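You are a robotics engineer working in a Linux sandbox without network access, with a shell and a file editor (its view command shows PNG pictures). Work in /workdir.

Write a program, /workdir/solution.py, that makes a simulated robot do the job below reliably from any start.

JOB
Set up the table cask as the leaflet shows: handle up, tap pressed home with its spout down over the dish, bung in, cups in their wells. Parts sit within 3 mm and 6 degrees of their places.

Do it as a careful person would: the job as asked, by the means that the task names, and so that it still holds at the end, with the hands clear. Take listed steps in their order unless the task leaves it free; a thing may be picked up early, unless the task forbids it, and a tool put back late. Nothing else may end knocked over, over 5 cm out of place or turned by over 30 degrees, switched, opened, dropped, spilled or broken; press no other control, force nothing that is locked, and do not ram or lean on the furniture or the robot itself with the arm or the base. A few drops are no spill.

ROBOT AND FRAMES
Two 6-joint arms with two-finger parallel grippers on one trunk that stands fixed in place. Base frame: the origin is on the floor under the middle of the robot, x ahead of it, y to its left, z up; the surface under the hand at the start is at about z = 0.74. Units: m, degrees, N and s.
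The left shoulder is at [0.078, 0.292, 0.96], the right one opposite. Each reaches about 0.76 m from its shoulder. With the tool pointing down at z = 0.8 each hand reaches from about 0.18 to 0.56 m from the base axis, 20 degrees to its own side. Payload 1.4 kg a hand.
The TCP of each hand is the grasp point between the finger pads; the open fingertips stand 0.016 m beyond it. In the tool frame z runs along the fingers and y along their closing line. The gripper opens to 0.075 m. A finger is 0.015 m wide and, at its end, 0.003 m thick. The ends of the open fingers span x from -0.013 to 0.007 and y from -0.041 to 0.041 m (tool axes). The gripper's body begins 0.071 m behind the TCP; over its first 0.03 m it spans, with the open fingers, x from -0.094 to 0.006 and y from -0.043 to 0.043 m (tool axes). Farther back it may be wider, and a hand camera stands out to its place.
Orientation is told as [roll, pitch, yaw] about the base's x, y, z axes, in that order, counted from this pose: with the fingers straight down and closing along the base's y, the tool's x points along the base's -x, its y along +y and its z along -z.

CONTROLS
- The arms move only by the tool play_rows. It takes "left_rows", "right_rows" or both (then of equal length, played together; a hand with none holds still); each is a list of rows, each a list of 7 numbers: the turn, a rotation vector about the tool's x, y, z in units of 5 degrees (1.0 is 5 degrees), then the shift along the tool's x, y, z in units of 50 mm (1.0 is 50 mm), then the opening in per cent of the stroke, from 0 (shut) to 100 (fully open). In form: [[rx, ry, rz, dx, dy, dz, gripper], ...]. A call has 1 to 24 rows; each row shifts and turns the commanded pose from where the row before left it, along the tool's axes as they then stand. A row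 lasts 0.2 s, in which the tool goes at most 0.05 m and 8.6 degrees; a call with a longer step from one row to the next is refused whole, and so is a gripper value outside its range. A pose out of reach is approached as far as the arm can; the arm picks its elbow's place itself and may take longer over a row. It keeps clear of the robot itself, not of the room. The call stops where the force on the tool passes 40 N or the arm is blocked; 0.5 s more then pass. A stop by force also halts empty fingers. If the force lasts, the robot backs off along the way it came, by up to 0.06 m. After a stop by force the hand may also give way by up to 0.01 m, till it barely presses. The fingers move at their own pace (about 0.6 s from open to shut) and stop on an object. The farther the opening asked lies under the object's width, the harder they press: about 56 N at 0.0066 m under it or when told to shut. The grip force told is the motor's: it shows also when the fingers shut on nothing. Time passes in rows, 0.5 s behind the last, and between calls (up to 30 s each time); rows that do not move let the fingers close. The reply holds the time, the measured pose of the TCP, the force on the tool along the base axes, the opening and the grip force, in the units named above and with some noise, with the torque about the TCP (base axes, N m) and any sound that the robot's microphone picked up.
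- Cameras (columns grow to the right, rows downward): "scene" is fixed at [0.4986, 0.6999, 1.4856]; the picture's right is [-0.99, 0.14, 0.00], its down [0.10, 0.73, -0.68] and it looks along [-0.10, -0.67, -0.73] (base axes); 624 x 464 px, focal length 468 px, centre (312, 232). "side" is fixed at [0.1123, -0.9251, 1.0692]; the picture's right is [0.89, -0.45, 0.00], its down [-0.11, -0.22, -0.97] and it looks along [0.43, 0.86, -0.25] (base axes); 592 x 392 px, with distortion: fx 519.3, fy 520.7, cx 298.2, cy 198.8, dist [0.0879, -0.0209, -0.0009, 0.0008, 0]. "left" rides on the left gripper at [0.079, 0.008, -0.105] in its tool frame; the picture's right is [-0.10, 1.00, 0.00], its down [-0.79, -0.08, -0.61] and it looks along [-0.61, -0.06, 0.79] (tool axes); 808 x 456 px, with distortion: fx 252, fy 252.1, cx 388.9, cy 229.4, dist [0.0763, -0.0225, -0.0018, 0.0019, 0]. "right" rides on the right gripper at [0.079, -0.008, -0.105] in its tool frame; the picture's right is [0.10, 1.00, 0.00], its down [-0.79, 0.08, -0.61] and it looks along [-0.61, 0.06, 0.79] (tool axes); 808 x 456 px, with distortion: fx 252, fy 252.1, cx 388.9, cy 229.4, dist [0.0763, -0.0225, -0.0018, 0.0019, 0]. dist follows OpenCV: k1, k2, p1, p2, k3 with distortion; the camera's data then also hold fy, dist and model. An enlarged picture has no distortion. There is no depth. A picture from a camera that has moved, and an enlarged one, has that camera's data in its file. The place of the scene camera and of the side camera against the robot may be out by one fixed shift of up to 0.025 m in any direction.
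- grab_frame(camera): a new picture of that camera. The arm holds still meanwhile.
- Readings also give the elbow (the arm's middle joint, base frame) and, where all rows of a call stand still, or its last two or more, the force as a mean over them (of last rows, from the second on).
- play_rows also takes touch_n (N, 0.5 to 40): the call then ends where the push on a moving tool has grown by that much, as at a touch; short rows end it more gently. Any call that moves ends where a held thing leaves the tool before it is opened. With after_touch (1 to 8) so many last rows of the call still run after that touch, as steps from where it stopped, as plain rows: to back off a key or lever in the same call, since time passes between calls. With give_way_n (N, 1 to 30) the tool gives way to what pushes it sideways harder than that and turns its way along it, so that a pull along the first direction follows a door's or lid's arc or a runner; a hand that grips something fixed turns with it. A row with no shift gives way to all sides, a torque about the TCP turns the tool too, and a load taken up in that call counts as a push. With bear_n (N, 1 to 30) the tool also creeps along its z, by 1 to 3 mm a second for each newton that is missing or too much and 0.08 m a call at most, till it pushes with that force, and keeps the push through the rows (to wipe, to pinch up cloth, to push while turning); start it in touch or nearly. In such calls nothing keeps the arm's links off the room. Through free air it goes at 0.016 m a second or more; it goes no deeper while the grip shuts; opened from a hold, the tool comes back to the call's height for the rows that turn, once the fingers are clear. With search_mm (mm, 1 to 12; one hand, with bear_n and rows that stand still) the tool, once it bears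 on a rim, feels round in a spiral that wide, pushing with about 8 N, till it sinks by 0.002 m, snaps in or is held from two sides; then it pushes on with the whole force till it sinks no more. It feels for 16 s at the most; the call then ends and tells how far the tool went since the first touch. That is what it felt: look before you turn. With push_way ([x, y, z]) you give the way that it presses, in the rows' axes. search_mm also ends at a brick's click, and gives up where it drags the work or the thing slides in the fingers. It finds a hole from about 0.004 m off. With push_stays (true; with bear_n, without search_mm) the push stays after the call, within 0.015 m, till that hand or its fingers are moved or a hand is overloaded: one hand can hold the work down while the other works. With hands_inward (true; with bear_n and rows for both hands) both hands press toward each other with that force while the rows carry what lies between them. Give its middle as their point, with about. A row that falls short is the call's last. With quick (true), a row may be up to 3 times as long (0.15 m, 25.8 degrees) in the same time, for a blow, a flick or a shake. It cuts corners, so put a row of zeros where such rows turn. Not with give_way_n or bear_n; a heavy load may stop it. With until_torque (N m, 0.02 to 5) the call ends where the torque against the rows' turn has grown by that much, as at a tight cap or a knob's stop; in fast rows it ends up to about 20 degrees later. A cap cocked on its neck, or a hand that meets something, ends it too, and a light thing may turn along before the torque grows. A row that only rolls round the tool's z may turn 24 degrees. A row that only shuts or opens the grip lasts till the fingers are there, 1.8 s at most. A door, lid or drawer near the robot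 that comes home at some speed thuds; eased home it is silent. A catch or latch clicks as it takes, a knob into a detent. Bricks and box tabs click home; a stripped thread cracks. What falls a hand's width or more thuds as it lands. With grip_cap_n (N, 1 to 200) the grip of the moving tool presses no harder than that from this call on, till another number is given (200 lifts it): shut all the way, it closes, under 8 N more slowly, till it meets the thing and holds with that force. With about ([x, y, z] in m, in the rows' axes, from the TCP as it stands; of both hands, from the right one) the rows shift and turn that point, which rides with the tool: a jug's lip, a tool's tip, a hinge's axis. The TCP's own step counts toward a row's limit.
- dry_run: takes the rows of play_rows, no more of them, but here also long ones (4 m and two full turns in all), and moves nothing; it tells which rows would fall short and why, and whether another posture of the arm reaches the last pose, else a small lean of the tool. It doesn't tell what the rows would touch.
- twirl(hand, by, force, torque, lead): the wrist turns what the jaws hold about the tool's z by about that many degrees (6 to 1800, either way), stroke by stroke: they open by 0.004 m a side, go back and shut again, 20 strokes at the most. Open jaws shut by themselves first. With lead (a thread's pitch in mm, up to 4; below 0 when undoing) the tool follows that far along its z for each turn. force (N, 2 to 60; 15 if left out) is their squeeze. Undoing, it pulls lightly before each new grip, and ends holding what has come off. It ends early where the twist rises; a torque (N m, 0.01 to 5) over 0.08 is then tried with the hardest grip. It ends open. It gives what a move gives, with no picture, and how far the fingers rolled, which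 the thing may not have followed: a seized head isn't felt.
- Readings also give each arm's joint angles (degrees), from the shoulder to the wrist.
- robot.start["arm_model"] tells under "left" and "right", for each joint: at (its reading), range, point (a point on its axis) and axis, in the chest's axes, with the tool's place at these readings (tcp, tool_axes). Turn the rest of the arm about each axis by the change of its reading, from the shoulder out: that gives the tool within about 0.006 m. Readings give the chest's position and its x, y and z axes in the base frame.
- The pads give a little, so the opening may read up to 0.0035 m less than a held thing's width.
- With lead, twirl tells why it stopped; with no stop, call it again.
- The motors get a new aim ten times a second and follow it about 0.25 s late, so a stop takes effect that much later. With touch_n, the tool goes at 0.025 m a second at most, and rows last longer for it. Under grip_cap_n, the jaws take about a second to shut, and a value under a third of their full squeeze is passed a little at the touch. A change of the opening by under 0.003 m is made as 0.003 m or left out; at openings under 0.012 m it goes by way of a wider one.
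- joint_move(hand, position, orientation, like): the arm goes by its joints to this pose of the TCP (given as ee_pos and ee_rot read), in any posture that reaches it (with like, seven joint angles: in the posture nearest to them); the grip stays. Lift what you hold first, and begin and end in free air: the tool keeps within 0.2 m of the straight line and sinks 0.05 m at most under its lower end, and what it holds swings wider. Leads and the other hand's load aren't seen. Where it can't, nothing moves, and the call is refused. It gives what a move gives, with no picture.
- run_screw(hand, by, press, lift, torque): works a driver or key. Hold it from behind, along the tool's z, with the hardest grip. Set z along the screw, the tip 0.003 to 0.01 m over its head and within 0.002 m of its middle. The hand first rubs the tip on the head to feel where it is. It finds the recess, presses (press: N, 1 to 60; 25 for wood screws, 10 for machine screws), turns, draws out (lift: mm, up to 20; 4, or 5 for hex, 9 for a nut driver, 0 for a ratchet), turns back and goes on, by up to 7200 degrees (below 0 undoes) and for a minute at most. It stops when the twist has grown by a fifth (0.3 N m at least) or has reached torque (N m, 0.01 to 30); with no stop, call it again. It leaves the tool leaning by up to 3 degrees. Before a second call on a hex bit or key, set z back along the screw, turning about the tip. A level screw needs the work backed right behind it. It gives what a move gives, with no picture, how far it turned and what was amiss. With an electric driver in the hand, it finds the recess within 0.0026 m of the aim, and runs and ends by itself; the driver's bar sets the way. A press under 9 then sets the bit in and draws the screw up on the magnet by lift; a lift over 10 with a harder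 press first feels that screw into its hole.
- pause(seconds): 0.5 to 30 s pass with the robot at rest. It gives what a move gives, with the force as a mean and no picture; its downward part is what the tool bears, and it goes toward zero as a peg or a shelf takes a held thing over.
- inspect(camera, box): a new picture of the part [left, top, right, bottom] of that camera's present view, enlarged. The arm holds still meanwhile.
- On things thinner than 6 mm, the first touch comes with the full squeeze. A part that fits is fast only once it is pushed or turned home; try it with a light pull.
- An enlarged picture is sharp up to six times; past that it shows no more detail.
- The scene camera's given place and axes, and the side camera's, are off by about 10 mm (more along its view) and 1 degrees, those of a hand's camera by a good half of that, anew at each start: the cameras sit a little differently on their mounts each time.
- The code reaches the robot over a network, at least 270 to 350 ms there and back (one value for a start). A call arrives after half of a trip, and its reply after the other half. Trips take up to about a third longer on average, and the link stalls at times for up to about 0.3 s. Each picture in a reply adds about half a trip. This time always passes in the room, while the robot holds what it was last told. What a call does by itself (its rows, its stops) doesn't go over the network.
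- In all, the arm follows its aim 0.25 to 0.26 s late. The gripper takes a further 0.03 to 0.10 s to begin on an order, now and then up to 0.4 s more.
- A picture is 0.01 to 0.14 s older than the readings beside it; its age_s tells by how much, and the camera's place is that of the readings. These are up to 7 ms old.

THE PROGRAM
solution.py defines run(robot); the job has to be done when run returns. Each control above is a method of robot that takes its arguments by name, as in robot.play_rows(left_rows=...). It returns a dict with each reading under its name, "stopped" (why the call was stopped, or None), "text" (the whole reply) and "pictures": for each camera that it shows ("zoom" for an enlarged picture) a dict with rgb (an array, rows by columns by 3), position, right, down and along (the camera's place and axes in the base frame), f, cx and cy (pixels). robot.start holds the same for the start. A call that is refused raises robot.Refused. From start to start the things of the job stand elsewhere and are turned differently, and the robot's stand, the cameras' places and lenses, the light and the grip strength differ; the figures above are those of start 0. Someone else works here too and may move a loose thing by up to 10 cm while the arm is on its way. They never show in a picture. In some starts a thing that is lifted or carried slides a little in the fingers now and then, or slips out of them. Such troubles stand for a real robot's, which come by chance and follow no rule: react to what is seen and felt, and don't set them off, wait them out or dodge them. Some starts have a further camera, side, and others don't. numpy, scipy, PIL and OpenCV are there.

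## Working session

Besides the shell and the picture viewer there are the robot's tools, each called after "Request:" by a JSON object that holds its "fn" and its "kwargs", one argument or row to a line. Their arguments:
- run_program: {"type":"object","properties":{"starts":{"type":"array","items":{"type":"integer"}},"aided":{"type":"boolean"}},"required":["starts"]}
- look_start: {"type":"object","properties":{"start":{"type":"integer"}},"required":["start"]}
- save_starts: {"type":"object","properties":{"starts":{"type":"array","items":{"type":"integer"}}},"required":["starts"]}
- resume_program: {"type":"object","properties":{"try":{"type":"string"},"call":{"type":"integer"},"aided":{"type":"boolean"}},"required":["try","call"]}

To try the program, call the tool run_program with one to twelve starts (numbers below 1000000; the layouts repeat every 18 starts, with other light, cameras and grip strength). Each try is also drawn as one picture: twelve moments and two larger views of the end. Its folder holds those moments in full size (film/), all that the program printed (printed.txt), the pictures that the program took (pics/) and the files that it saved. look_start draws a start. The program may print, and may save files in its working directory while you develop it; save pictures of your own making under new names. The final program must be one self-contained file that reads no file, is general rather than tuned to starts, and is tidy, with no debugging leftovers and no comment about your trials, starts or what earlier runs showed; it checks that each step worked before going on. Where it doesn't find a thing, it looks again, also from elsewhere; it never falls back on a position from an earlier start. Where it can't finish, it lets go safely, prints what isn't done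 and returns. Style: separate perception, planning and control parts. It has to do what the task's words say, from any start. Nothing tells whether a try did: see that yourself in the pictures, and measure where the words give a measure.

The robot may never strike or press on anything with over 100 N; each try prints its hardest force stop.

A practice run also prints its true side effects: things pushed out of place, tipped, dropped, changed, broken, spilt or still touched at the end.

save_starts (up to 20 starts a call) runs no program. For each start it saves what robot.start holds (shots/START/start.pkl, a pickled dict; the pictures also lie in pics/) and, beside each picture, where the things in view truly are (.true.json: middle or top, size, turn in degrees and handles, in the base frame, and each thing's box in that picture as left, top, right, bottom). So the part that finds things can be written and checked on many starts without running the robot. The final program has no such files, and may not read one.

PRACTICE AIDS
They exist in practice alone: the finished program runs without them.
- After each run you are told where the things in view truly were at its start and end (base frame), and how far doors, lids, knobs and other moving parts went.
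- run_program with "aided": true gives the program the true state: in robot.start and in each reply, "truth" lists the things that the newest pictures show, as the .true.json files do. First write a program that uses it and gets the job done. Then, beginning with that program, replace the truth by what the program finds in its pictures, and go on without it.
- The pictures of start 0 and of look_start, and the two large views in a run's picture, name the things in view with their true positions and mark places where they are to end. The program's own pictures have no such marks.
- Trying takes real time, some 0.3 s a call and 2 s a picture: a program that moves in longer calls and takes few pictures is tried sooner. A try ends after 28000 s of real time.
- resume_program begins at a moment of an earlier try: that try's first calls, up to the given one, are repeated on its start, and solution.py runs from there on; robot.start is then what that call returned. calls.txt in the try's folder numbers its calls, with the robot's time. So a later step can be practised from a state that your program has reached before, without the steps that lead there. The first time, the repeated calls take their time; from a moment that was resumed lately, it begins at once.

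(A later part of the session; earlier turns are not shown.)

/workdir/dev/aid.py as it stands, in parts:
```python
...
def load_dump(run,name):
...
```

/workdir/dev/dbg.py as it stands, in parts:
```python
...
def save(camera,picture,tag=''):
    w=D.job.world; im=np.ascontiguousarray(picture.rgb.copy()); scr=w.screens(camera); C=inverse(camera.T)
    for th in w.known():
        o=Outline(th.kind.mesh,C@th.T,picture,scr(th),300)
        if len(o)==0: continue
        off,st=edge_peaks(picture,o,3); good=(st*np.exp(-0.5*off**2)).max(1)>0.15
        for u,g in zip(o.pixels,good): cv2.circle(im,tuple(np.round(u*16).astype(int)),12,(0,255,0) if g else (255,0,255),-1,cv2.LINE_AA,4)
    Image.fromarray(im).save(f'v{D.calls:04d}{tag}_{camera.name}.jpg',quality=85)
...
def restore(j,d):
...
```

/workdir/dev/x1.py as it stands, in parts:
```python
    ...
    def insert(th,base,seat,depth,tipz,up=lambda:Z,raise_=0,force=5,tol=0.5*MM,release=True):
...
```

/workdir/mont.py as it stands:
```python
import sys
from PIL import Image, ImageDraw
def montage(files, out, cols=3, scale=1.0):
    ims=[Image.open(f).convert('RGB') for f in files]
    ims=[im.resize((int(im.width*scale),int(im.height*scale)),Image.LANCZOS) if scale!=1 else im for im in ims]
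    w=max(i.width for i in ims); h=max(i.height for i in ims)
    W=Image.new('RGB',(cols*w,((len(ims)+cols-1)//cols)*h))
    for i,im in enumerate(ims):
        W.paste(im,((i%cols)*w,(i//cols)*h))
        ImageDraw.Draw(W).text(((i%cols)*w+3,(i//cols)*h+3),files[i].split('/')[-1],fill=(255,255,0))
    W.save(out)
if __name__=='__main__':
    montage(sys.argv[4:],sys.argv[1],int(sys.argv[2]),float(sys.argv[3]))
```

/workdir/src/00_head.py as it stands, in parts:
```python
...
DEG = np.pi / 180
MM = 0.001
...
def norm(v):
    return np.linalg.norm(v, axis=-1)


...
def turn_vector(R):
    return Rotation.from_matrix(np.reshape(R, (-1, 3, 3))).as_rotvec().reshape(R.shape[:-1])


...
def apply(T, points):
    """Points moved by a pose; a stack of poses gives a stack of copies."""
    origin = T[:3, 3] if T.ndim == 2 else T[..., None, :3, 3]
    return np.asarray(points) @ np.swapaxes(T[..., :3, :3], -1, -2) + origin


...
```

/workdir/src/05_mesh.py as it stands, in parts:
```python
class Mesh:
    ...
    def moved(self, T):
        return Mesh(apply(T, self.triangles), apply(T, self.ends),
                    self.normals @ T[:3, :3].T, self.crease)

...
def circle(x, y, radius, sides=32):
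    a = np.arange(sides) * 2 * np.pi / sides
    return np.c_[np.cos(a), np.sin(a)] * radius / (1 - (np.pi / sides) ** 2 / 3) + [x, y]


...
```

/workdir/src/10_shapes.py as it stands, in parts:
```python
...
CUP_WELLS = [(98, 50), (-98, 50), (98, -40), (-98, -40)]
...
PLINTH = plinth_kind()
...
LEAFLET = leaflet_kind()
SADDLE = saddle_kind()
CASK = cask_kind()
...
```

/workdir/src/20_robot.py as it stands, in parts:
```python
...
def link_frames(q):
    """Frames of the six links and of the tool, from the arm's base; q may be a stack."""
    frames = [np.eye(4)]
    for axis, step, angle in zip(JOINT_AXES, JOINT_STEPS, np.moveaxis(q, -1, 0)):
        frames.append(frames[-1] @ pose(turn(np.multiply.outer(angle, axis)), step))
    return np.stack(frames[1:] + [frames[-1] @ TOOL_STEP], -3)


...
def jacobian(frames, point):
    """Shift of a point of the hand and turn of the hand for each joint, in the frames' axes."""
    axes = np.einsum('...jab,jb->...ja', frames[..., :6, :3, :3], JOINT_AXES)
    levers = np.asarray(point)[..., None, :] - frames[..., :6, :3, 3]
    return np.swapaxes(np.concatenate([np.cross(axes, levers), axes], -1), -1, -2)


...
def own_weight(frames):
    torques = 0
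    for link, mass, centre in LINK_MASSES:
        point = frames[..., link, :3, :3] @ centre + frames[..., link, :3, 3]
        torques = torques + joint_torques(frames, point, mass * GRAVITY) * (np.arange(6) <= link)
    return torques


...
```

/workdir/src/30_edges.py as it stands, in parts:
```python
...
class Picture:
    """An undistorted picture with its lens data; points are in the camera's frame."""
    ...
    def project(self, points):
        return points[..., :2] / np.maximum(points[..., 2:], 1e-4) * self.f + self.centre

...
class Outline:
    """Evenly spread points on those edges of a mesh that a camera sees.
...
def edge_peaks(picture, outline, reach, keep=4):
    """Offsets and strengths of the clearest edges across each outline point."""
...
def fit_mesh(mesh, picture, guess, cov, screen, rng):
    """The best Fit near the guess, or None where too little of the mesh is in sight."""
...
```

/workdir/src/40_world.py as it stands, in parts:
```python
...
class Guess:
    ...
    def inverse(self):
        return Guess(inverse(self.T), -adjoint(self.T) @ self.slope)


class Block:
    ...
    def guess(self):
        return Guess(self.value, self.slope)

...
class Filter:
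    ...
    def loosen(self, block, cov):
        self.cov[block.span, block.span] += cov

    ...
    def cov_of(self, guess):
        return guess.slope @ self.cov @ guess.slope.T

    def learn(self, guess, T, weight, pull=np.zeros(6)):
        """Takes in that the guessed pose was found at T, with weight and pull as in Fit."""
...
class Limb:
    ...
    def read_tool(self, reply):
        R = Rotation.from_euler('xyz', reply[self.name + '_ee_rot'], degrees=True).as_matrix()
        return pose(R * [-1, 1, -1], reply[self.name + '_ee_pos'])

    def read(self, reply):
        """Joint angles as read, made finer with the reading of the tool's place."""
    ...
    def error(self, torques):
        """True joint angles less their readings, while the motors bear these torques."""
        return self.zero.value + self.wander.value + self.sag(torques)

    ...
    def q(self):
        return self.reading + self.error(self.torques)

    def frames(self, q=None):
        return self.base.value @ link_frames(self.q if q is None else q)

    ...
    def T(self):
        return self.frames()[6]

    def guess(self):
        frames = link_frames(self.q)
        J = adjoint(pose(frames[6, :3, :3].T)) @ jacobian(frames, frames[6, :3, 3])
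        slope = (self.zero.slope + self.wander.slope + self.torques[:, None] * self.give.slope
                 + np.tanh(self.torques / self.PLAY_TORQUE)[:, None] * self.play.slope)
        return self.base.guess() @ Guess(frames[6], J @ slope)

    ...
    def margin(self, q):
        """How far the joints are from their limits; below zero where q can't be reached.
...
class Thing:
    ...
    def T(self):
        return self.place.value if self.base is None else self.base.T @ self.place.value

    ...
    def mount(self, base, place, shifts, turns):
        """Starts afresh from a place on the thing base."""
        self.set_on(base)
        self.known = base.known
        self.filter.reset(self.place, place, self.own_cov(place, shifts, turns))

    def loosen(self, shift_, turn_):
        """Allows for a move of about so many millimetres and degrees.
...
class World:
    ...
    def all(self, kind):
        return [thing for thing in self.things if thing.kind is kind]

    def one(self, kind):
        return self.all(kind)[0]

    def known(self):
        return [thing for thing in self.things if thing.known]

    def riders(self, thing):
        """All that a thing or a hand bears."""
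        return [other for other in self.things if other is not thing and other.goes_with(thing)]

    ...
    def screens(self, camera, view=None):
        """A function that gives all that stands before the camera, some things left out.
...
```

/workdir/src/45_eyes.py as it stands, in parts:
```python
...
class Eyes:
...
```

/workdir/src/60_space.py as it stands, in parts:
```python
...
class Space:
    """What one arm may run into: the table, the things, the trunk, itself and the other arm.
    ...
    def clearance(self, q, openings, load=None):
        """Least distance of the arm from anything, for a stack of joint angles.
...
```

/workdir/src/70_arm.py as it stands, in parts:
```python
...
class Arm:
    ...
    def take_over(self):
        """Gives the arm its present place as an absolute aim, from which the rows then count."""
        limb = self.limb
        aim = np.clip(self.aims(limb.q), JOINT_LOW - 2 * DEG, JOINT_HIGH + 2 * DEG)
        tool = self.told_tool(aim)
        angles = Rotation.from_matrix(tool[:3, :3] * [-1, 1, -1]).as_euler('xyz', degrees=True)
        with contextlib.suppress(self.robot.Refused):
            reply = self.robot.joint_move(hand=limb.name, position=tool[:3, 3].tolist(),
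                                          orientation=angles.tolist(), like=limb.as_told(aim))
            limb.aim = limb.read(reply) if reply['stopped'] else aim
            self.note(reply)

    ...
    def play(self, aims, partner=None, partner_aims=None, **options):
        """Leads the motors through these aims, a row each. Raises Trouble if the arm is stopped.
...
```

```bash
cd /workdir && cat src/60_space.py; sed -n 1,60p src/20_robot.py
```

```text
# ======================================================================================
# Planning: free space and routes through it
# ======================================================================================

FAR = 35 * MM
ARM_ROOM = 4 * MM
TRAVEL_ROOM = 30 * MM
TABLE_GRAZE = 2 * MM


def solid_gap(solids, poses, points, radii=0):
    """Least distance, up to FAR, of some solids from points or balls given in each of the poses."""
    gaps = np.full(len(poses), FAR)
    radii = np.broadcast_to(radii, len(points))
    middle = points.mean(0)
    centres = poses[:, :3, :3] @ middle + poses[:, :3, 3]
    reach = (norm(points - middle) + radii).max() + FAR
    for solid in solids:
        near = np.flatnonzero(solid.box_distance(centres) < reach)
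        if len(near):
            moved = apply(poses[near].astype(np.float32), points.astype(np.float32))
            distance = solid.box_distance(moved) - radii
            close = distance < np.minimum(gaps[near], FAR)[:, None]
            distance[close] = solid.distance(moved[close]) - np.broadcast_to(radii, close.shape)[close]
            gaps[near] = np.minimum(gaps[near], distance.min(1))
    return gaps


def hand_gap(gap, tools, openings):
    """Least distance of the fingers and the hand's body from what the function gap measures."""
    jaw = np.multiply.outer(openings, Y / 2)
    body = ARM_BALLS[6]
    return np.min([gap(tools, body[:, :3], body[:, 3] + ARM_ROOM)]
                  + [gap(tools @ shift(side * jaw), points) for side, points in FINGER_POINTS.items()], 0)


def body_gap(solids, T):
    """The function that measures distances from some solids at the pose T."""
    return lambda poses, *balls: solid_gap(solids, inverse(T) @ poses, *balls)


@functools.cache
def finger_solids(*openings):
    """Solids that cover the fingers at all of these openings, given in millimetres."""
    return [Solid([np.split(finger_mesh(opening * MM, part).triangles, 2)[side] for opening in openings])
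            for part in (FINGER[1:4], FINGER[3:]) for side in (0, 1)]


class Space:
    """What one arm may run into: the table, the things, the trunk, itself and the other arm.

    other_q and jaws, if given, stand for the other arm's joint angles and for its openings.
    """

    def __init__(self, world, limb, without=(), other_q=None, jaws=None):
        self.limb = limb
        other = world.other(limb)
        frames = other.frames(other_q)
        jaws = np.round(np.array(jaws or [other.opening]) / MM)
        self.gaps = [body_gap(finger_solids(*jaws), frames[6]), body_gap(TRUNK.solids, np.eye(4))]
        self.gaps += [body_gap(thing.kind.solids, thing.T) for thing in world.known()
                      if not any(map(thing.goes_with, (limb, *without)))]
        self.other = ball_centres(frames)

    def gap(self, poses, points, radii=0):
        heights = poses[:, 2, :3] @ points.T + poses[:, 2, 3:] - radii
        gaps = [heights.min(1) - TABLE_Z + TABLE_GRAZE] + [gap(poses, points, radii) for gap in self.gaps]
        gaps = np.min(gaps, 0)
        reach = (norm(points) + radii).max() + BALL_RADII + FAR
        near = norm(poses[:, None, :3, 3] - self.other) < reach
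        for j in np.flatnonzero(near.any(0)):
            k = near[:, j]
            centres = np.einsum('nij,ni->nj', poses[k, :3, :3], self.other[j] - poses[k, :3, 3])
            apart = cdist(centres, points) - radii - BALL_RADII[j] - ARM_ROOM
            gaps[k] = np.minimum(gaps[k], apart.min(1))
        return gaps

    def clearance(self, q, openings, load=None):
        """Least distance of the arm from anything, for a stack of joint angles.

        load are the points, in the tool's frame, of what the hand carries.
        """
        frames = self.limb.frames(q)
        gaps = [hand_gap(self.gap, frames[:, 6], openings)]
        for link in (2, 3, 4):
            balls = ARM_BALLS[link]
            gaps.append(self.gap(frames[:, link], balls[:, :3], balls[:, 3] + ARM_ROOM))
        centres = ball_centres(frames)
        hand, upper = BALL_LINKS == 6, BALL_LINKS < 3
        apart = norm(centres[:, hand, None] - centres[:, None, upper])
        gaps.append(4 * (apart - BALL_RADII[hand, None] - BALL_RADII[upper]).min((1, 2)))
        if load is not None:
            gaps.append(self.gap(frames[:, 6], load))
        return np.min(gaps, 0)


JOINT_REACH = np.array([0.5, 0.5, 0.4, 0.25, 0.2, 0.14])


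def joint_distance(a, b):
    """About how far the hand's farthest point goes between two sets of joint angles."""
    return norm((a - b) * JOINT_REACH)


def route(space, start, goal, opening, load, rng):
    """Joint angles that lead from start to goal well clear of everything, or None."""
    ends = np.array([start, goal])
    end_gaps = space.clearance(ends, opening, load)

    def free(q):
        near_ends = (end_gaps - 2 * MM + 0.12 * joint_distance(q[:, None], ends)).min(1)
        return space.clearance(q, opening, load) > np.minimum(near_ends, room)

    def open_between(a, b):
        return free(np.linspace(a, b, 3 + int(joint_distance(a, b) / (14 * MM)))[1:-1]).all()

    for count, noise, room in ((60, 0.5, TRAVEL_ROOM), (150, 1, 20 * MM), (400, 1.5, 12 * MM)):
        share = np.clip(rng.uniform(-0.5, 1.5, (count, 1)), 0, 1)
        tools = space.limb.frames(start + share * (goal - start))[:, 6]
        inward = unit(space.limb.root[:3, 3] - tools[:, :3, 3]) * [1, 1, 0]
        size = rng.uniform(0.1, 1, (count, 1))
        tools[:, :3, 3] += size * (0.2 * Z + inward * rng.uniform(0, 0.15, (count, 1)))
        q = space.limb.solve(tools) + size * noise * rng.normal(size=(count, 6)) * 15 * DEG
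        q = q[space.limb.margin(q) > 0]
        nodes = np.r_[ends, q[free(q)]]
        lengths = joint_distance(nodes[:, None], nodes) + 0.03
        lengths *= 1 + noise * lengths
        checked = set()
        while len(checked) < 2 * count:
            before = dijkstra(lengths, indices=1, return_predecessors=True)[1]
            if before[0] < 0:
                break
            chain = [0]
            while chain[-1] != 1:
                chain.append(before[chain[-1]])
            for a, b in zip(chain, chain[1:]):
                if (a, b) not in checked:
                    checked.add((a, b))
                    if not open_between(nodes[a], nodes[b]):
                        lengths[a, b] = lengths[b, a] = np.inf
                        break
            else:
                return nodes[chain]
    return None


# ======================================================================================
# The robot's model
# ======================================================================================

JOINT_AXES = np.array([Z, Y, Y, Y, X, Z])
JOINT_STEPS = np.array([(0, 0, 0), (20, 0, 0), (0, 0, 264), (-60, 0, 245), (0, 0, 74), (0, 0, 0)]) * MM
TOOL_STEP = at(44, 0, 166.3)
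JOINT_LOW = np.array([-140, -86, 19, -87, -82, -117]) * DEG
JOINT_HIGH = np.array([140, 116, 173, 87, 82, 117]) * DEG
LINK_MASSES = [(1, 1.24, (0, 0, 0.13)), (2, 0.85, (-0.054, 0, 0.12)), (3, 0.46, (0, 0, 0.054)),
               (4, 0.35, (0.03, 0, 0)), (5, 0.6, (0, 0, 0.07))]
STIFFNESS = np.array([80, 80, 80, 10, 10, 10])
GRAVITY = -9.81 * Z
STROKE = 75 * MM
FINGERTIP = 15 * MM


def link_frames(q):
    """Frames of the six links and of the tool, from the arm's base; q may be a stack."""
    frames = [np.eye(4)]
    for axis, step, angle in zip(JOINT_AXES, JOINT_STEPS, np.moveaxis(q, -1, 0)):
        frames.append(frames[-1] @ pose(turn(np.multiply.outer(angle, axis)), step))
    return np.stack(frames[1:] + [frames[-1] @ TOOL_STEP], -3)


def joint_angles(tool):
    """Joint angles, elbow up, for a tool pose from the arm's base; NaN where it is too far."""
    R = tool[..., :3, :3]
    wrist = tool[..., :3, 3] - R @ TOOL_STEP[:3, 3]
    heading = np.arctan2(wrist[..., 1], wrist[..., 0])
    M = turn(np.multiply.outer(-heading, Z)) @ R
    pitch = np.arctan2(M[..., 0, 2], M[..., 2, 2]) % (2 * np.pi)
    upper, fore, short = norm(JOINT_STEPS[2:5])
    out = norm(wrist[..., :2]) - JOINT_STEPS[1, 0] - short * np.sin(pitch)
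    up = wrist[..., 2] - short * np.cos(pitch)
    cosine = (out ** 2 + up ** 2 - upper ** 2 - fore ** 2) / (2 * upper * fore)
    bend = np.arccos(np.where(abs(cosine) <= 1, cosine, np.nan))
    shoulder = np.arctan2(out, up) - np.arctan2(fore * np.sin(bend), upper + fore * np.cos(bend))
    elbow = bend + np.arctan2(-JOINT_STEPS[3, 0], JOINT_STEPS[3, 2])
    return np.stack([heading, shoulder, elbow, pitch - shoulder - elbow,
                     -np.arcsin(np.clip(M[..., 1, 2], -1, 1)), np.arctan2(M[..., 1, 0], M[..., 1, 1])], -1)


def jacobian(frames, point):
    """Shift of a point of the hand and turn of the hand for each joint, in the frames' axes."""
    axes = np.einsum('...jab,jb->...ja', frames[..., :6, :3, :3], JOINT_AXES)
    levers = np.asarray(point)[..., None, :] - frames[..., :6, :3, 3]
    return np.swapaxes(np.concatenate([np.cross(axes, levers), axes], -1), -1, -2)


def joint_torques(frames, point, force):
    """Torques that a force on a point of the hand puts on the joints."""
    return np.einsum('...ij,...i->...j', jacobian(frames, point)[..., :3, :], force)


def own_weight(frames):
    torques = 0
    for link, mass, centre in LINK_MASSES:
```

```bash
cd /workdir && ls runs/025_start10/film; grep -n "STOPPED" runs/025_start10/log.txt | head -2 | cut -c1-200; ls runs/025_start10/v05*; python mont.py /tmp/a.png 3 0.7 runs/025_start10/v0540_*.jpg runs/025_start10/v0543_*.jpg; cat dev/aid.py | head -60
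```

```text
00_0s.png
01_35s.png
02_120s.png
03_182s.png
04_267s.png
05_375s.png
06_592s.png
07_844s.png
08_1044s.png
09_1225s.png
10_1514s.png
11_1731s.png
95: 450   1019 STOPPED play_rows row 11 (right hand): the arm was blocked
130: 579   1336 STOPPED play_rows row 17 (left hand): the force on the tool passed its limit at 40 N (the readings are from 
runs/025_start10/v0540_left.jpg
runs/025_start10/v0540_scene.jpg
runs/025_start10/v0540_side.jpg
runs/025_start10/v0543_left.jpg
runs/025_start10/v0543_scene.jpg
runs/025_start10/v0545_left.jpg
runs/025_start10/v0545_scene.jpg
NAMES={'cask plinth':PLINTH,'cask saddle':SADDLE,'table cask':CASK,'wooden bung':BUNG,'drip dish':DISH,'tasting cup':CUP,'brass tap':TAP,'tap block':BLOCK,'saddle rack':RACK}
np.set_printoptions(precision=3,suppress=True,linewidth=170)
def truth_poses(t):
    k=NAMES[t['name']]; c=np.array(t['centre']); T=shift(c[0],c[1],TABLE_Z)@spin(Z,t['yaw']*DEG)
    if k is SADDLE: return [shift(0,0,0.017)@T]
    if k is CASK: return [T@shift(0,-0.019,0)]
    if k is BUNG and t['tilt']>135: return [T@BUNG.rests[1]]
    if k is BUNG and t['tilt']>45 or k is TAP:
        return [shift(c[0],c[1],TABLE_Z)@spin(Z,a*DEG)@shift(-apply(r,k.middle)*[1,1,0])@r for a in range(0,360,15) for r in (k.rests[:2] if k is TAP else k.rests[2:])]
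    return [T]
LEAF={0:(.814,-.176,0),1:(.807,.056,-2),2:(0.799,-0.075,0),3:(.801,-.045,4),4:(.81,.12,0),5:(.804,-.151,3),6:(.805,.262,-1),7:(.80,.093,-3),8:(.809,-.04,0),9:(.805,.109,-3),10:(.812,.105,-1),11:(.796,.133,-1),12:(.766,.236,0),13:(.781,-.026,6),14:(.80,.08,0),15:(.784,.065,-6),16:(.814,.151,-1),17:(.786,.097,-1)}
def aid_world(world,truth,choose=None,n=None):
    used=set()
    for t in truth:
        if t['name'] not in NAMES: continue
        k=NAMES[t['name']]; thing=[x for x in world.all(k) if x not in used][0]; used.add(thing)
        G=truth_poses(t); thing.put(G[0] if len(G)==1 else choose(thing,G,t),(1,1,0.3),(0.2,0.2,1))
    if not world.one(RACK).known:
        a,b=[s.T for s in world.all(SADDLE)]; T=a.copy(); T[:3,3]=(a[:3,3]+b[:3,3])/2; T[2,3]=TABLE_Z; world.one(RACK).put(T,(1,1,.3),(.2,.2,1))
    for s in world.all(SADDLE): s.set_on(world.one(RACK))
    x,y,a=LEAF[n or 0]; world.one(LEAFLET).put(shift(x,y,TABLE_Z)@spin(Z,a*DEG)@shift(-0.095,0,0),5,1)
def load_start(n):
    import pickle,json,glob
    st=pickle.load(open(f'/workdir/shots/{n}/start.pkl','rb')); truth={}
    for f in glob.glob(f'/workdir/shots/{n}/pics/*.true.json'):
        for t in json.load(open(f))['things']: truth[(t['name'],tuple(t['centre']))]=t
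    return st,list(truth.values())
_aid=aid_world
def aid_world(world,truth,choose=None,n=None):
    _aid(world,truth,choose,n); t=world.one(TAP)
    if t.known: t.put(shift(0,0,TABLE_Z+9*MM-t.T[2,3])@t.T,1,1)

def load_dump(run,name):
    import pickle,re
    n=int(re.search(r'start(\d+)',run).group(1)); st=pickle.load(open(f'/workdir/shots/{n%18}/start.pkl','rb')); d=pickle.load(open(f'/workdir/runs/{run}/{name}.pkl','rb'))
    if 'start' in d: st={**d['start'],'pictures':{k:{**p,'rgb':np.zeros(p['rgb'],np.uint8)} for k,p in d['start']['pictures'].items()}}
    st=dict(st); pics=dict(st['pictures'])
    side=len(d['f'][1])>27
    if side: pics['side']=pics.get('side',pics['scene'])
    else: pics.pop('side',None)
    st['pictures']=pics; w=World(st); w.filter.restore(d['f'])
    for t,(b,k) in zip(w.things,d['things']):
        t.known=k; t.base=None if b is None else (w.limbs if b[0]=='L' else w.things)[b[1]]
        if t.limb: t.limb.held=t
    for l,v in zip(w.limbs,d['limbs']): l.aim,l.reading,l.torques,l.opening=v
    return w,d
```

View /workdir/runs/025_start10/film.png

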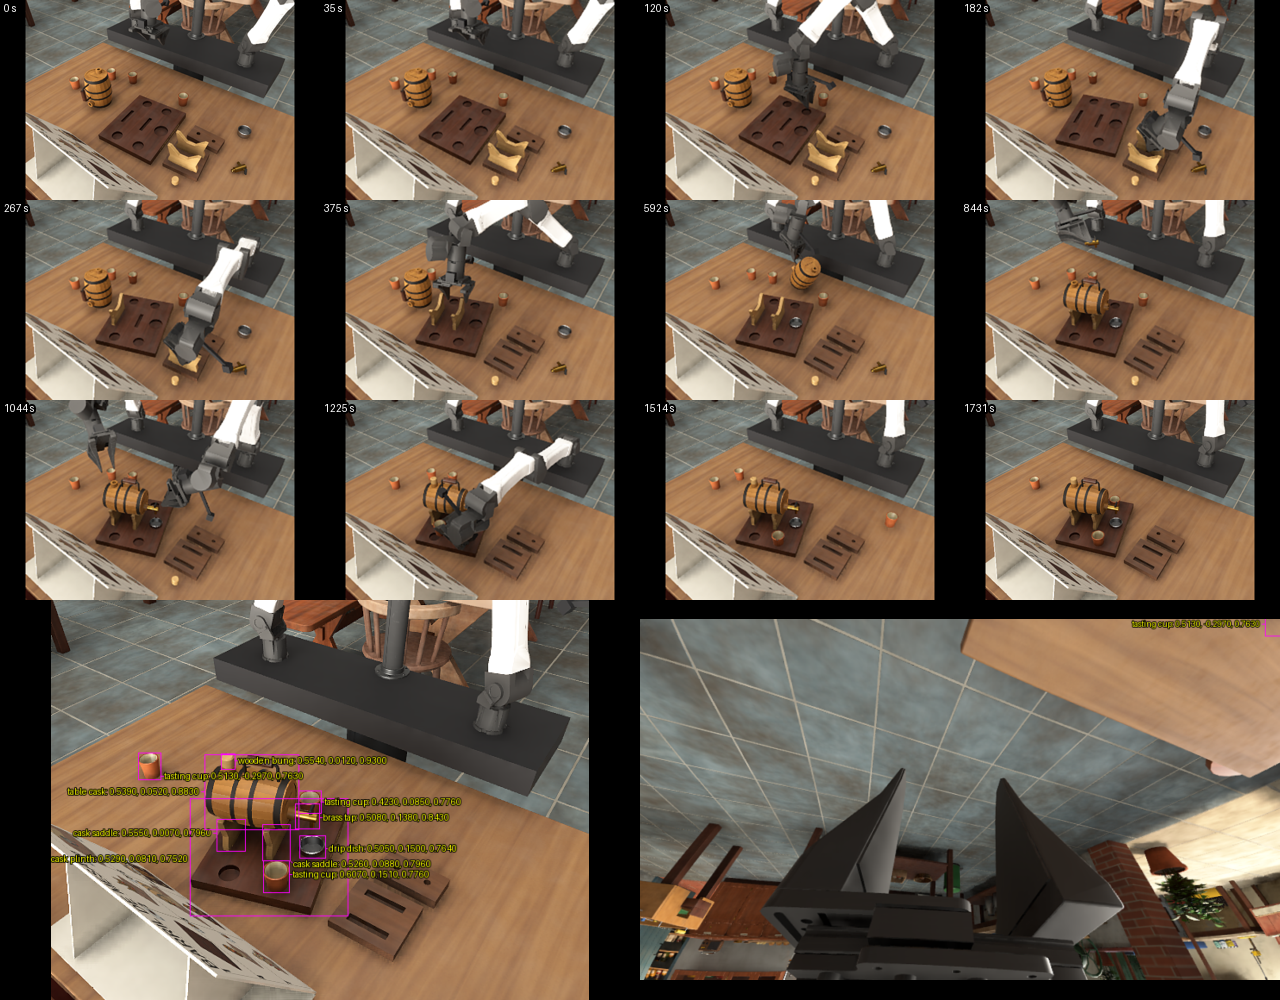

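```bash
cd /workdir && cat dev/load.py; cat > /tmp/d.py <<'E'
exec(open('dev/load.py').read()); exec(open('dev/aid.py').read())
import glob
for f in sorted(glob.glob('runs/025_start10/w0[56]*t.pkl'))[:8]:
    w,d=load_dump('025_start10',f.split('/')[-1][:-4]); l=w.limbs[0]
    load=[apply(inverse(l.T)@t.T,t.kind.points) for t in w.riders(l)]
    print(f[-10:],(l.q/DEG).round(),'margin',(l.margin(l.q)/DEG).round(1),'clear',Space(w,l).clearance(l.q[None],l.opening,np.concatenate(load) if load else None)/MM,l.T[:3,3],l.T[:3,2], np.linalg.svd(jacobian(l.frames(),l.T[:3,3]))[1][-1])
E
OMP_NUM_THREADS=1 python /tmp/d.py; sed -n 575,590p runs/025_start10/calls.txt
```

```text
import glob,sys,pickle,json,os
def load(pattern='/workdir/src/*.py',upto=99,extra=()):
    ns={}
    for f in sorted(glob.glob(pattern)):
        if int(os.path.basename(f)[:2])<=upto: exec(compile(open(f).read(),f,'exec'),ns)
    for f in extra: exec(compile(open(f).read(),f,'exec'),ns)
    ns['np'].set_printoptions(precision=3,suppress=True,linewidth=170)
    return ns
575 1321.2 s inspect
576 1321.7 s inspect
577 1322.2 s inspect
578 1330.7 s play_rows
579 1335.6 s play_rows
580 1336.7 s joint_move
581 1338.7 s pause
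582 1339.0 s inspect
583 1339.5 s inspect
584 1342.5 s play_rows
585 1343.5 s joint_move
586 1345.4 s pause
587 1345.7 s inspect
588 1346.2 s inspect
589 1349.2 s play_rows
590 1350.2 s joint_moveTraceback (most recent call last):
  File "/tmp/d.py", line 1, in <module>
    exec(open('dev/load.py').read()); exec(open('dev/aid.py').read())
                                      ~~~~^^^^^^^^^^^^^^^^^^^^^^^^^^^
  File "<string>", line 1, in <module>
NameError: name 'PLINTH' is not defined
```

View /tmp/a.png

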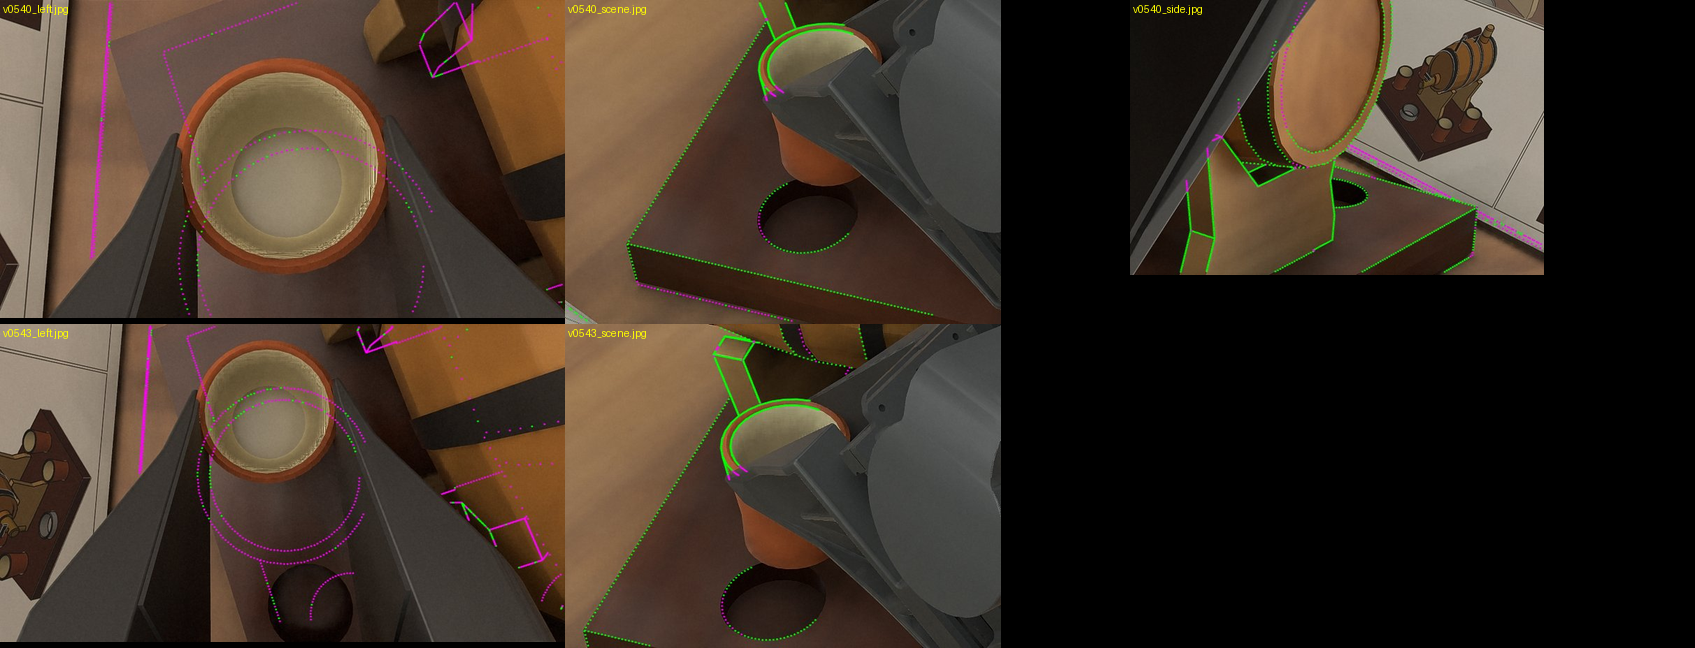

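```bash
cd /workdir && cat > dev/pre.py <<'E'
import sys; sys.path.insert(0,'/workdir/dev')
from load import load
globals().update(load(extra=['/workdir/dev/aid.py']))
E
cat > /tmp/d.py <<'E'
exec(open('dev/pre.py').read())
import glob
for f in sorted(glob.glob('runs/025_start10/w0[56]*.pkl'))[:12]:
    w,d=load_dump('025_start10',f.split('/')[-1][:-4]); l=w.limbs[0]
    load=[apply(inverse(l.T)@t.T,t.kind.points) for t in w.riders(l)]
    print(f[-10:],(l.q/DEG).round(),'aim-read',((l.aim-l.reading)/DEG).round(1),'err',(l.error(l.torques)/DEG).round(1),'m',(l.margin(l.q)/DEG).round(1),'clear',Space(w,l).clearance(l.q[None],l.opening,np.concatenate(load) if load else None)/MM,l.T[:3,3])
E
OMP_NUM_THREADS=1 python /tmp/d.py; sed -n 533,545p runs/025_start10/calls.txt; grep -A14 "^ 534" runs/025_start10/log.txt | cut -c1-200
```

```text
/w0522.pkl [-24.  24.  81.  33.  22.  24.] aim-read [ 0.4 -1.6  0.5  0.8  0.6  0.5] err [-0.1  0.5  0.4  7.6 -1.9  1.4] m 21.9 clear [22.911] [0.526 0.043 0.989]
w0540t.pkl [  -7.   74.   38.   55.   44. -108.] aim-read [-0.4  0.9 -0.2  0.4 -0.3  0.7] err [ 0.3  0.4  0.5  7.6 -1.8  1.4] m 2.5 clear [17.038] [0.636 0.077 0.839]
/w0560.pkl [  0.  32. 123.  54. -39.  45.] aim-read [-0.4 -1.6  0.1  0.4  0.7 -0.2] err [ 0.   0.1  0.2  6.8 -1.4  1.5] m 40.1 clear [35.] [0.283 0.422 0.84 ]
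w0580t.pkl [-9. 69. 37. 49. 55. 64.] aim-read [-0.3  1.5 -0.6  0.8  0.2 -0.1] err [ 0.2  0.3  0.6  7.4 -1.9  1.4] m 2.4 clear [32.6] [0.644 0.091 0.848]
/w0583.pkl [-9. 69. 37. 50. 55. 64.] aim-read [-0.3  1.4 -0.7  0.7  0.2 -0.1] err [ 0.3  0.3  0.6  7.4 -1.9  1.4] m 2.4 clear [31.504] [0.643 0.091 0.846]
w0585t.pkl [-9. 72. 37. 50. 55. 63.] aim-read [-0.4 -1.7  1.  -0.9 -0.  -0.1] err [ 0.3  0.6  0.5  7.5 -1.9  1.4] m 2.4 clear [9.338] [0.635 0.091 0.821]
/w0588.pkl [-9. 72. 37. 50. 55. 63.] aim-read [-0.4 -1.7  0.6 -0.9  0.  -0.1] err [ 0.3  0.6  0.5  7.5 -1.9  1.4] m 2.5 clear [6.624] [0.633 0.091 0.818]
w0590t.pkl [-9. 72. 36. 49. 55. 63.] aim-read [-0.4 -1.8 -0.2 -0.5  0.2 -0.1] err [ 0.3  0.6  0.5  7.5 -1.9  1.4] m 2.2 clear [10.972] [0.639 0.089 0.823]
/w0594.pkl [-9. 72. 36. 49. 55. 63.] aim-read [-0.3 -1.8 -0.2 -0.5  0.2 -0.1] err [ 0.3  0.6  0.5  7.5 -1.9  1.4] m 2.2 clear [11.25] [0.639 0.088 0.823]
w0596t.pkl [-9. 73. 36. 50. 56. 63.] aim-read [-0.4 -1.7  1.8 -1.3  0.1 -0. ] err [ 0.3  0.6  0.4  7.5 -1.9  1.4] m 2.2 clear [7.993] [0.636 0.088 0.82 ]
/w0600.pkl [-9. 73. 37. 50. 56. 63.] aim-read [-0.4 -1.7  1.2 -1.2  0.1 -0.1] err [ 0.3  0.6  0.5  7.5 -1.9  1.4] m 2.3 clear [5.041] [0.634 0.089 0.817]
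w0602t.pkl [-9. 73. 36. 49. 56. 63.] aim-read [-0.3 -2.1  0.4 -0.9  0.3 -0. ] err [ 0.3  0.6  0.5  7.5 -1.9  1.4] m 2.1 clear [8.538] [0.638 0.088 0.82 ]
533 1209.3 s inspect
534 1209.8 s inspect
535 1219.2 s play_rows
536 1224.8 s play_rows
537 1226.0 s play_rows
538 1226.3 s inspect
539 1226.8 s inspect
540 1227.3 s inspect
541 1231.1 s pause
542 1231.5 s inspect
543 1231.9 s inspect
544 1234.3 s inspect
545 1234.8 s inspect
 534   1209   picked 41.4 [ 0.2  0.  -0.4  0.7 -0.   0.8]
 534   1209   plan ('left', '', np.float64(6.6), 43, array([-2.,  8., 51.]), array([ 0.2, -0.7, -0.7])) 1s
 540   1226     track cup main 0.6 ['scene', 'side', 'left'] [-6.5 17.9 20.2  0.  -3.8 -0. ]
 540   1226 TROUBLE the cup has slid in the fingers @ ['run', 'approach', 'check_grip']
 543   1231     track plinth mark 0 ['scene', 'left'] [0. 0. 0. 0. 0. 0.]
 543   1231     track saddle mark 0 ['scene', 'left'] [ 0.  0. -0.  0.  0.  0.]
 543   1231     track cup main 0 ['scene', 'left'] [0. 0. 0. 0. 0. 0.]
 545   1231     track cup main 0 ['scene', 'left'] [0. 0. 0. 0. 0. 0.]
 549   1269     lag left [-0.9 -1.4 -0.3  4.7 -3.4 -0.1] path [[2, 35, 125, 47, -35, 46], [2, 40, 126, 42, -36, 46], [2, 41, 126, 40, -36, 46], [2, 43, 126, 39, -36, 46]] t: 1269.1
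 552   1276   put down cup table [ 0.5 -4.5 18.3 -3.9 -1.8 -2.6]
 557   1276   identify scene cup [0.605 0.212] -> None
 560   1276     track cup mark 0 ['scene', 'side', 'left'] [0. 0. 0. 0. 0. 0.]
 560   1276     track cup mark 0 ['scene', 'side', 'left'] [0. 0. 0. 0. 0. 0.]
 560   1276   identify scene cup [0.267 0.43 ] -> ('cup', array([0.27 , 0.431, 0.764]), 103, array([0., 0., 1.]))
 560   1276 FILL cup [0.632 0.069 0.752]
 560   1276   plan ('left', '', np.float64(14.7), 43, array([ 6., -6., 49.]), array([-0.6,  0.6, -0.6])) 3s
```

```bash
cd /workdir && cat > /tmp/d.py <<'E'
exec(open('dev/pre.py').read())
import glob,json
run='025_start10'
calls=[l.split() for l in open(f'runs/{run}/calls.txt')]
ins=[int(c[0]) for c in calls if c[-1]=='inspect']
js=sorted(glob.glob(f'runs/{run}/pics/*_zoom.json'),key=lambda f:int(f.split('/')[-1].split('_')[0]))
print(len(ins),len(js),js[0],js[-1])
w,d=load_dump(run,'w0540t'); l=w.limbs[0]; cam=w.hand_cameras[l]
st=d['start']; told=inverse(l.read_tool(st))@Picture({**st['pictures']['left'],'rgb':np.zeros((10,10,3),np.uint8)}).told
T=l.root@link_frames(l.reading)[6]@told
print('model told',T[:3,3],T[:3,2])
for c in (534,538,539,540,543,545):
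    j=json.load(open(js[ins.index(c)])); print(c,{k:(np.round(v,4).tolist() if not isinstance(v,str) else v) for k,v in j.items() if k in('position','along','age_s','camera')})
E
OMP_NUM_THREADS=1 python /tmp/d.py
```

```text
404 404 runs/025_start10/pics/001_zoom.json runs/025_start10/pics/853_zoom.json
model told [0.604 0.101 0.987] [ 0.21  -0.182 -0.961]
534 {'position': [0.2952, 0.1369, 0.9524], 'along': [0.0552, -0.0064, -0.9984], 'age_s': 0.021}
538 {'position': [1.0093, 0.5282, 1.4289], 'along': [-0.611, -0.4448, -0.6549], 'age_s': 0.128}
539 {'position': [0.0366, -0.6594, 1.143], 'along': [0.4176, 0.8473, -0.3281], 'age_s': 0.109}
540 {'position': [0.6049, 0.101, 0.9872], 'along': [0.2103, -0.1789, -0.9611], 'age_s': 0.027}
543 {'position': [0.6048, 0.1005, 0.9871], 'along': [0.2108, -0.179, -0.961], 'age_s': 0.029}
545 {'position': [0.6047, 0.0999, 0.9873], 'along': [0.2113, -0.1789, -0.9609], 'age_s': 0.044}
```

```bash
cd /workdir && cat >> dev/aid.py <<'E'

def pic_of(run,call):
    import glob,json
    from PIL import Image
    ins=[int(c.split()[0]) for c in open(f'/workdir/runs/{run}/calls.txt') if c.split()[-1]=='inspect']
    js=sorted(glob.glob(f'/workdir/runs/{run}/pics/*_zoom.json'),key=lambda f:int(f.split('/')[-1].split('_')[0]))
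    f=js[ins.index(call)]; j=json.load(open(f)); j['rgb']=np.array(Image.open(f[:-4]+'png').convert('RGB')); return Picture(j)
def overlay(w,camera,picture,out):
    from PIL import Image
    im=np.ascontiguousarray(picture.rgb.copy()); scr=w.screens(camera); C=inverse(camera.T)
    for th in w.known():
        o=Outline(th.kind.mesh,C@th.T,picture,scr(th),300)
        if len(o)==0: continue
        off,st=edge_peaks(picture,o,3); good=(st*np.exp(-0.5*off**2)).max(1)>0.15
        for u,g in zip(o.pixels,good): cv2.circle(im,tuple(np.round(u*16).astype(int)),12,(0,255,0) if g else (255,0,255),-1,cv2.LINE_AA,4)
    Image.fromarray(im).save(out)
E
cat > /tmp/d.py <<'E'
exec(open('dev/pre.py').read())
run='025_start10'
w,d=load_dump(run,'w0540t'); l=w.limbs[0]; cam=w.hand_cameras[l]; p=pic_of(run,545); e=Eyes(None,w)
print('zero',l.zero.value/DEG,'\nplay',l.play.value/DEG,'\ngive',l.give.value/DEG,'\nwander',l.wander.value/DEG,'\ntorque',l.torques, '\nown',own_weight(link_frames(l.reading)))
anch=[w.one(PLINTH),w.one(CASK),*w.all(SADDLE),w.one(LEAFLET)]
first=anch[0]; meshes=[t.kind.mesh.moved(inverse(first.T)@t.T) for t in anch]; M=sum(meshes[1:],meshes[0])
s=w.filter.save()
for j in range(6):
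    w.filter.restore(s); sd=np.full(6,0.2); sd[j]=4; w.filter.loosen(l.wander,np.diag(sd*DEG)**2)
    g=cam.guess().inverse()@first.guess(); v=l.wander.value
    fit=fit_mesh(M,p,g.T,w.filter.cov_of(g),w.screens(cam)(*anch),e.rng)
    w.filter.learn(g,fit.T,fit.weight,fit.pull); print(j,round(fit.match,2),(l.wander.value-v)/DEG)
    overlay(w,cam,p,f'/tmp/o{j}.png')
E
OMP_NUM_THREADS=1 python /tmp/d.py
```

```text
zero [ 0.118 -0.344  0.283  7.372 -1.659  1.448] 
play [ 0.116 -0.004  0.     0.089  0.149 -0.001] 
give [0.082 0.065 0.032 0.133 0.232 0.179] 
wander [-0.012 -0.002  0.008  0.055  0.024  0.007] 
torque [ 0.493 10.845  5.168  0.293 -0.227 -0.123] 
own [ 0.    12.049  4.918  0.359 -0.274  0.   ]
0 0.52 [-2.398  0.125  0.194  0.152  0.04  -0.218]
1 0.2 [-0.216 -2.829  0.107  0.214 -0.024 -0.028]
2 0.46 [-0.009 -0.21   2.265  0.051  0.081  0.108]
3 0.52 [-0.178 -0.437 -0.047  5.095 -0.272  0.173]
4 0.2 [-0.082  0.21   0.015 -0.154  6.603 -0.209]
5 0.27 [-0.461  0.019  0.085  0.162  0.072  2.438]
```

```bash
cd /workdir && cat > /tmp/d.py <<'E'
exec(open('dev/pre.py').read())
run='025_start10'
w,d=load_dump(run,'w0540t'); l=w.limbs[0]; cam=w.hand_cameras[l]; p=pic_of(run,545); e=Eyes(None,w)
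anch=[w.one(PLINTH),w.one(CASK),*w.all(SADDLE)]
first=anch[0]; meshes=[t.kind.mesh.moved(inverse(first.T)@t.T) for t in anch]; M=sum(meshes[1:],meshes[0])
s=w.filter.save(); res=[]; T0=l.T; C0=cam.T
overlay(w,cam,p,'/tmp/o0.png')
for j in range(24):
    w.filter.restore(s); w.filter.loosen(l.wander,np.diag(np.array([2,1.5,2,4,4,4])*DEG)**2)
    g=cam.guess().inverse()@first.guess(); v=l.wander.value
    fit=fit_mesh(M,p,g.T,w.filter.cov_of(g),w.screens(cam)(*anch),e.rng)
    w.filter.learn(g,fit.T,fit.weight,fit.pull); res.append((fit.match,(l.wander.value-v)/DEG,(l.T[:3,3]-T0[:3,3])/MM,(cam.T[:3,3]-C0[:3,3])/MM,turn_vector(l.T[:3,:3]@T0[:3,:3].T)/DEG,w.filter.save()))
res.sort(key=lambda r:-r[0])
for r in res[:5]: print(round(r[0],2),*r[1:5])
w.filter.restore(res[0][-1]); overlay(w,cam,p,'/tmp/o1.png')
E
OMP_NUM_THREADS=1 python /tmp/d.py; python mont.py /tmp/a.png 2 1 /tmp/o0.png /tmp/o1.png
```

```text
0.73 [ 0.239 -1.881  6.533  0.269  2.696  0.277] [-20.401   0.801  -8.971] [-9.921  5.009 -9.049] [-2.008  5.005 -0.439]
0.69 [ 0.26  -0.822  4.748  1.86   2.791  0.27 ] [-20.549   0.901 -10.783] [ -8.244   5.088 -10.898] [-2.002  5.882 -0.404]
0.67 [ 0.344  0.937  2.096  4.086  3.552 -0.005] [-20.939   0.734 -13.513] [ -5.305   6.166 -13.908] [-2.609  7.495 -0.221]
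0.67 [0.357 1.422 1.326 4.651 3.727 0.046] [-20.945   0.605 -14.121] [ -4.755   6.324 -14.582] [-2.747  7.758 -0.263]
0.67 [0.345 0.874 2.226 3.894 3.556 0.022] [-20.76    0.714 -13.447] [ -5.418   6.184 -13.83 ] [-2.626  7.352 -0.244]
```

View /tmp/a.png

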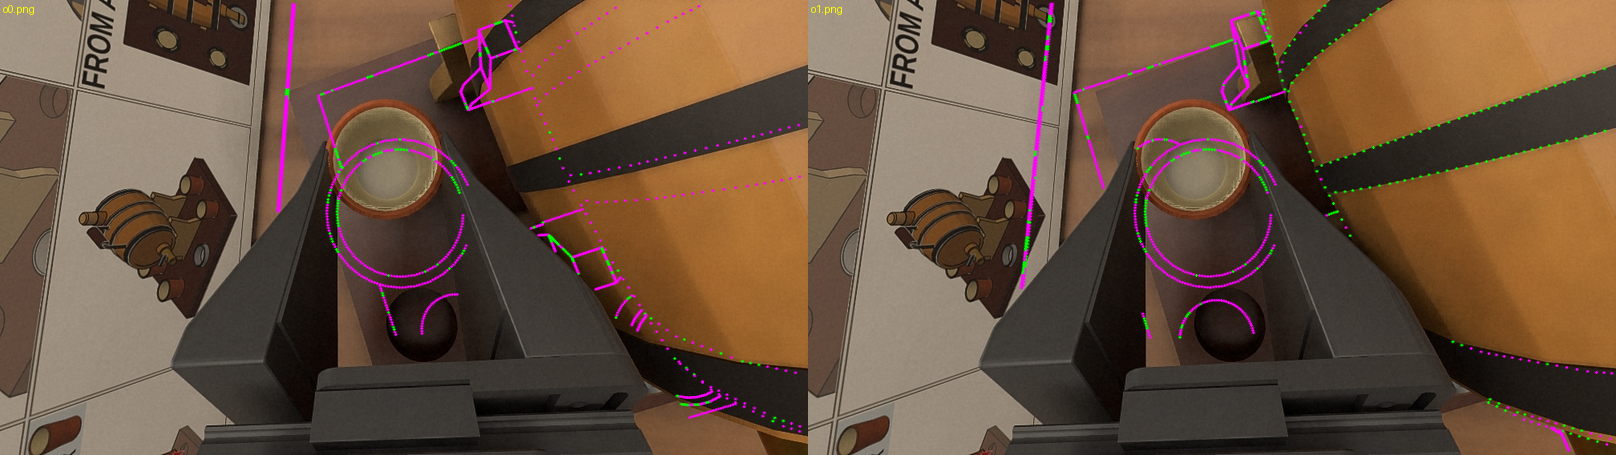

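```bash
cd /workdir && cat > /tmp/d.py <<'E'
exec(open('dev/pre.py').read())
from scipy.optimize import least_squares
run='025_start10'
w,d=load_dump(run,'w0540t'); l=w.limbs[0]; cam=w.hand_cameras[l]; p=pic_of(run,545); e=Eyes(None,w)
pl=w.one(PLINTH); C=inverse(cam.T)
def pr(P,Ci=C): return p.project(apply(Ci,P))
cands=[apply(pl.T,np.array([sx*.13,sy*.11,.024])) for sx in(1,-1) for sy in(1,-1)]
print([pr(c).round() for c in cands]); wells=[apply(pl.T,np.array([x,y,24])*MM) for x,y in CUP_WELLS]; print([pr(c).round() for c in wells])
anch=[pl,*w.all(SADDLE),w.one(CASK)]
meshes=[t.kind.mesh.moved(inverse(pl.T)@t.T) for t in anch]; M=sum(meshes[1:],meshes[0])
corner=min(cands,key=lambda c:norm(pr(c)-[319,96])); well=min(wells,key=lambda c:norm(pr(c)-[458,325]))
res=[];rng=np.random.default_rng(1); s=w.filter.save(); T0=l.T; q0=l.q
for k in range(16):
    x0=rng.normal(size=6)*[.5,.5,.5,2,2,2]*DEG
    def f(x):
        Ci=inverse(l.frames(q0+x)[6]@cam.mount.value); return np.r_[pr(corner,Ci)-[287,89],pr(well,Ci)-[421.5,324],(x-x0)/DEG/[1,1,1,4,4,4]]
    x=least_squares(f,x0).x
    w.filter.restore(s); l.wander.value=l.wander.value+x; w.filter.loosen(l.wander,np.diag(np.array([1,1,1,2,2,2])*DEG)**2)
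    g=cam.guess().inverse()@pl.guess()
    fit=fit_mesh(M,p,g.T,w.filter.cov_of(g),w.screens(cam)(*anch),e.rng)
    w.filter.learn(g,fit.T,fit.weight,fit.pull); res.append((fit.match,(l.q-q0)/DEG,(l.T[:3,3]-T0[:3,3])/MM,turn_vector(l.T[:3,:3]@T0[:3,:3].T)/DEG,w.filter.save()))
res.sort(key=lambda r:-r[0])
for r in res[:5]: print(round(r[0],2),*r[1:4])
w.filter.restore(res[0][-1]); overlay(w,cam,p,'/tmp/o1.png')
E
OMP_NUM_THREADS=1 python /tmp/d.py
```

```text
[array([751., -63.]), array([975., 333.]), array([317.,  95.]), array([446., 489.])]
[array([744.,  52.]), array([401., 172.]), array([829., 212.]), array([457., 331.])]
0.68 [0.419 1.44  1.064 5.071 4.132 0.409] [-21.434   0.626 -12.138] [-3.114  7.715 -0.514]
0.68 [0.36  1.26  1.217 5.161 3.741 0.283] [-21.748   0.66  -12.295] [-2.725  7.825 -0.416]
0.68 [0.333 1.103 1.404 4.975 3.549 0.405] [-21.652   0.634 -12.128] [-2.549  7.559 -0.501]
0.66 [0.338 1.112 1.413 4.906 3.631 0.429] [-21.561   0.547 -12.007] [-2.634  7.502 -0.529]
0.66 [0.38  1.635 0.715 5.582 3.848 0.208] [-21.888   0.747 -13.298] [-2.8    8.184 -0.35 ]
```

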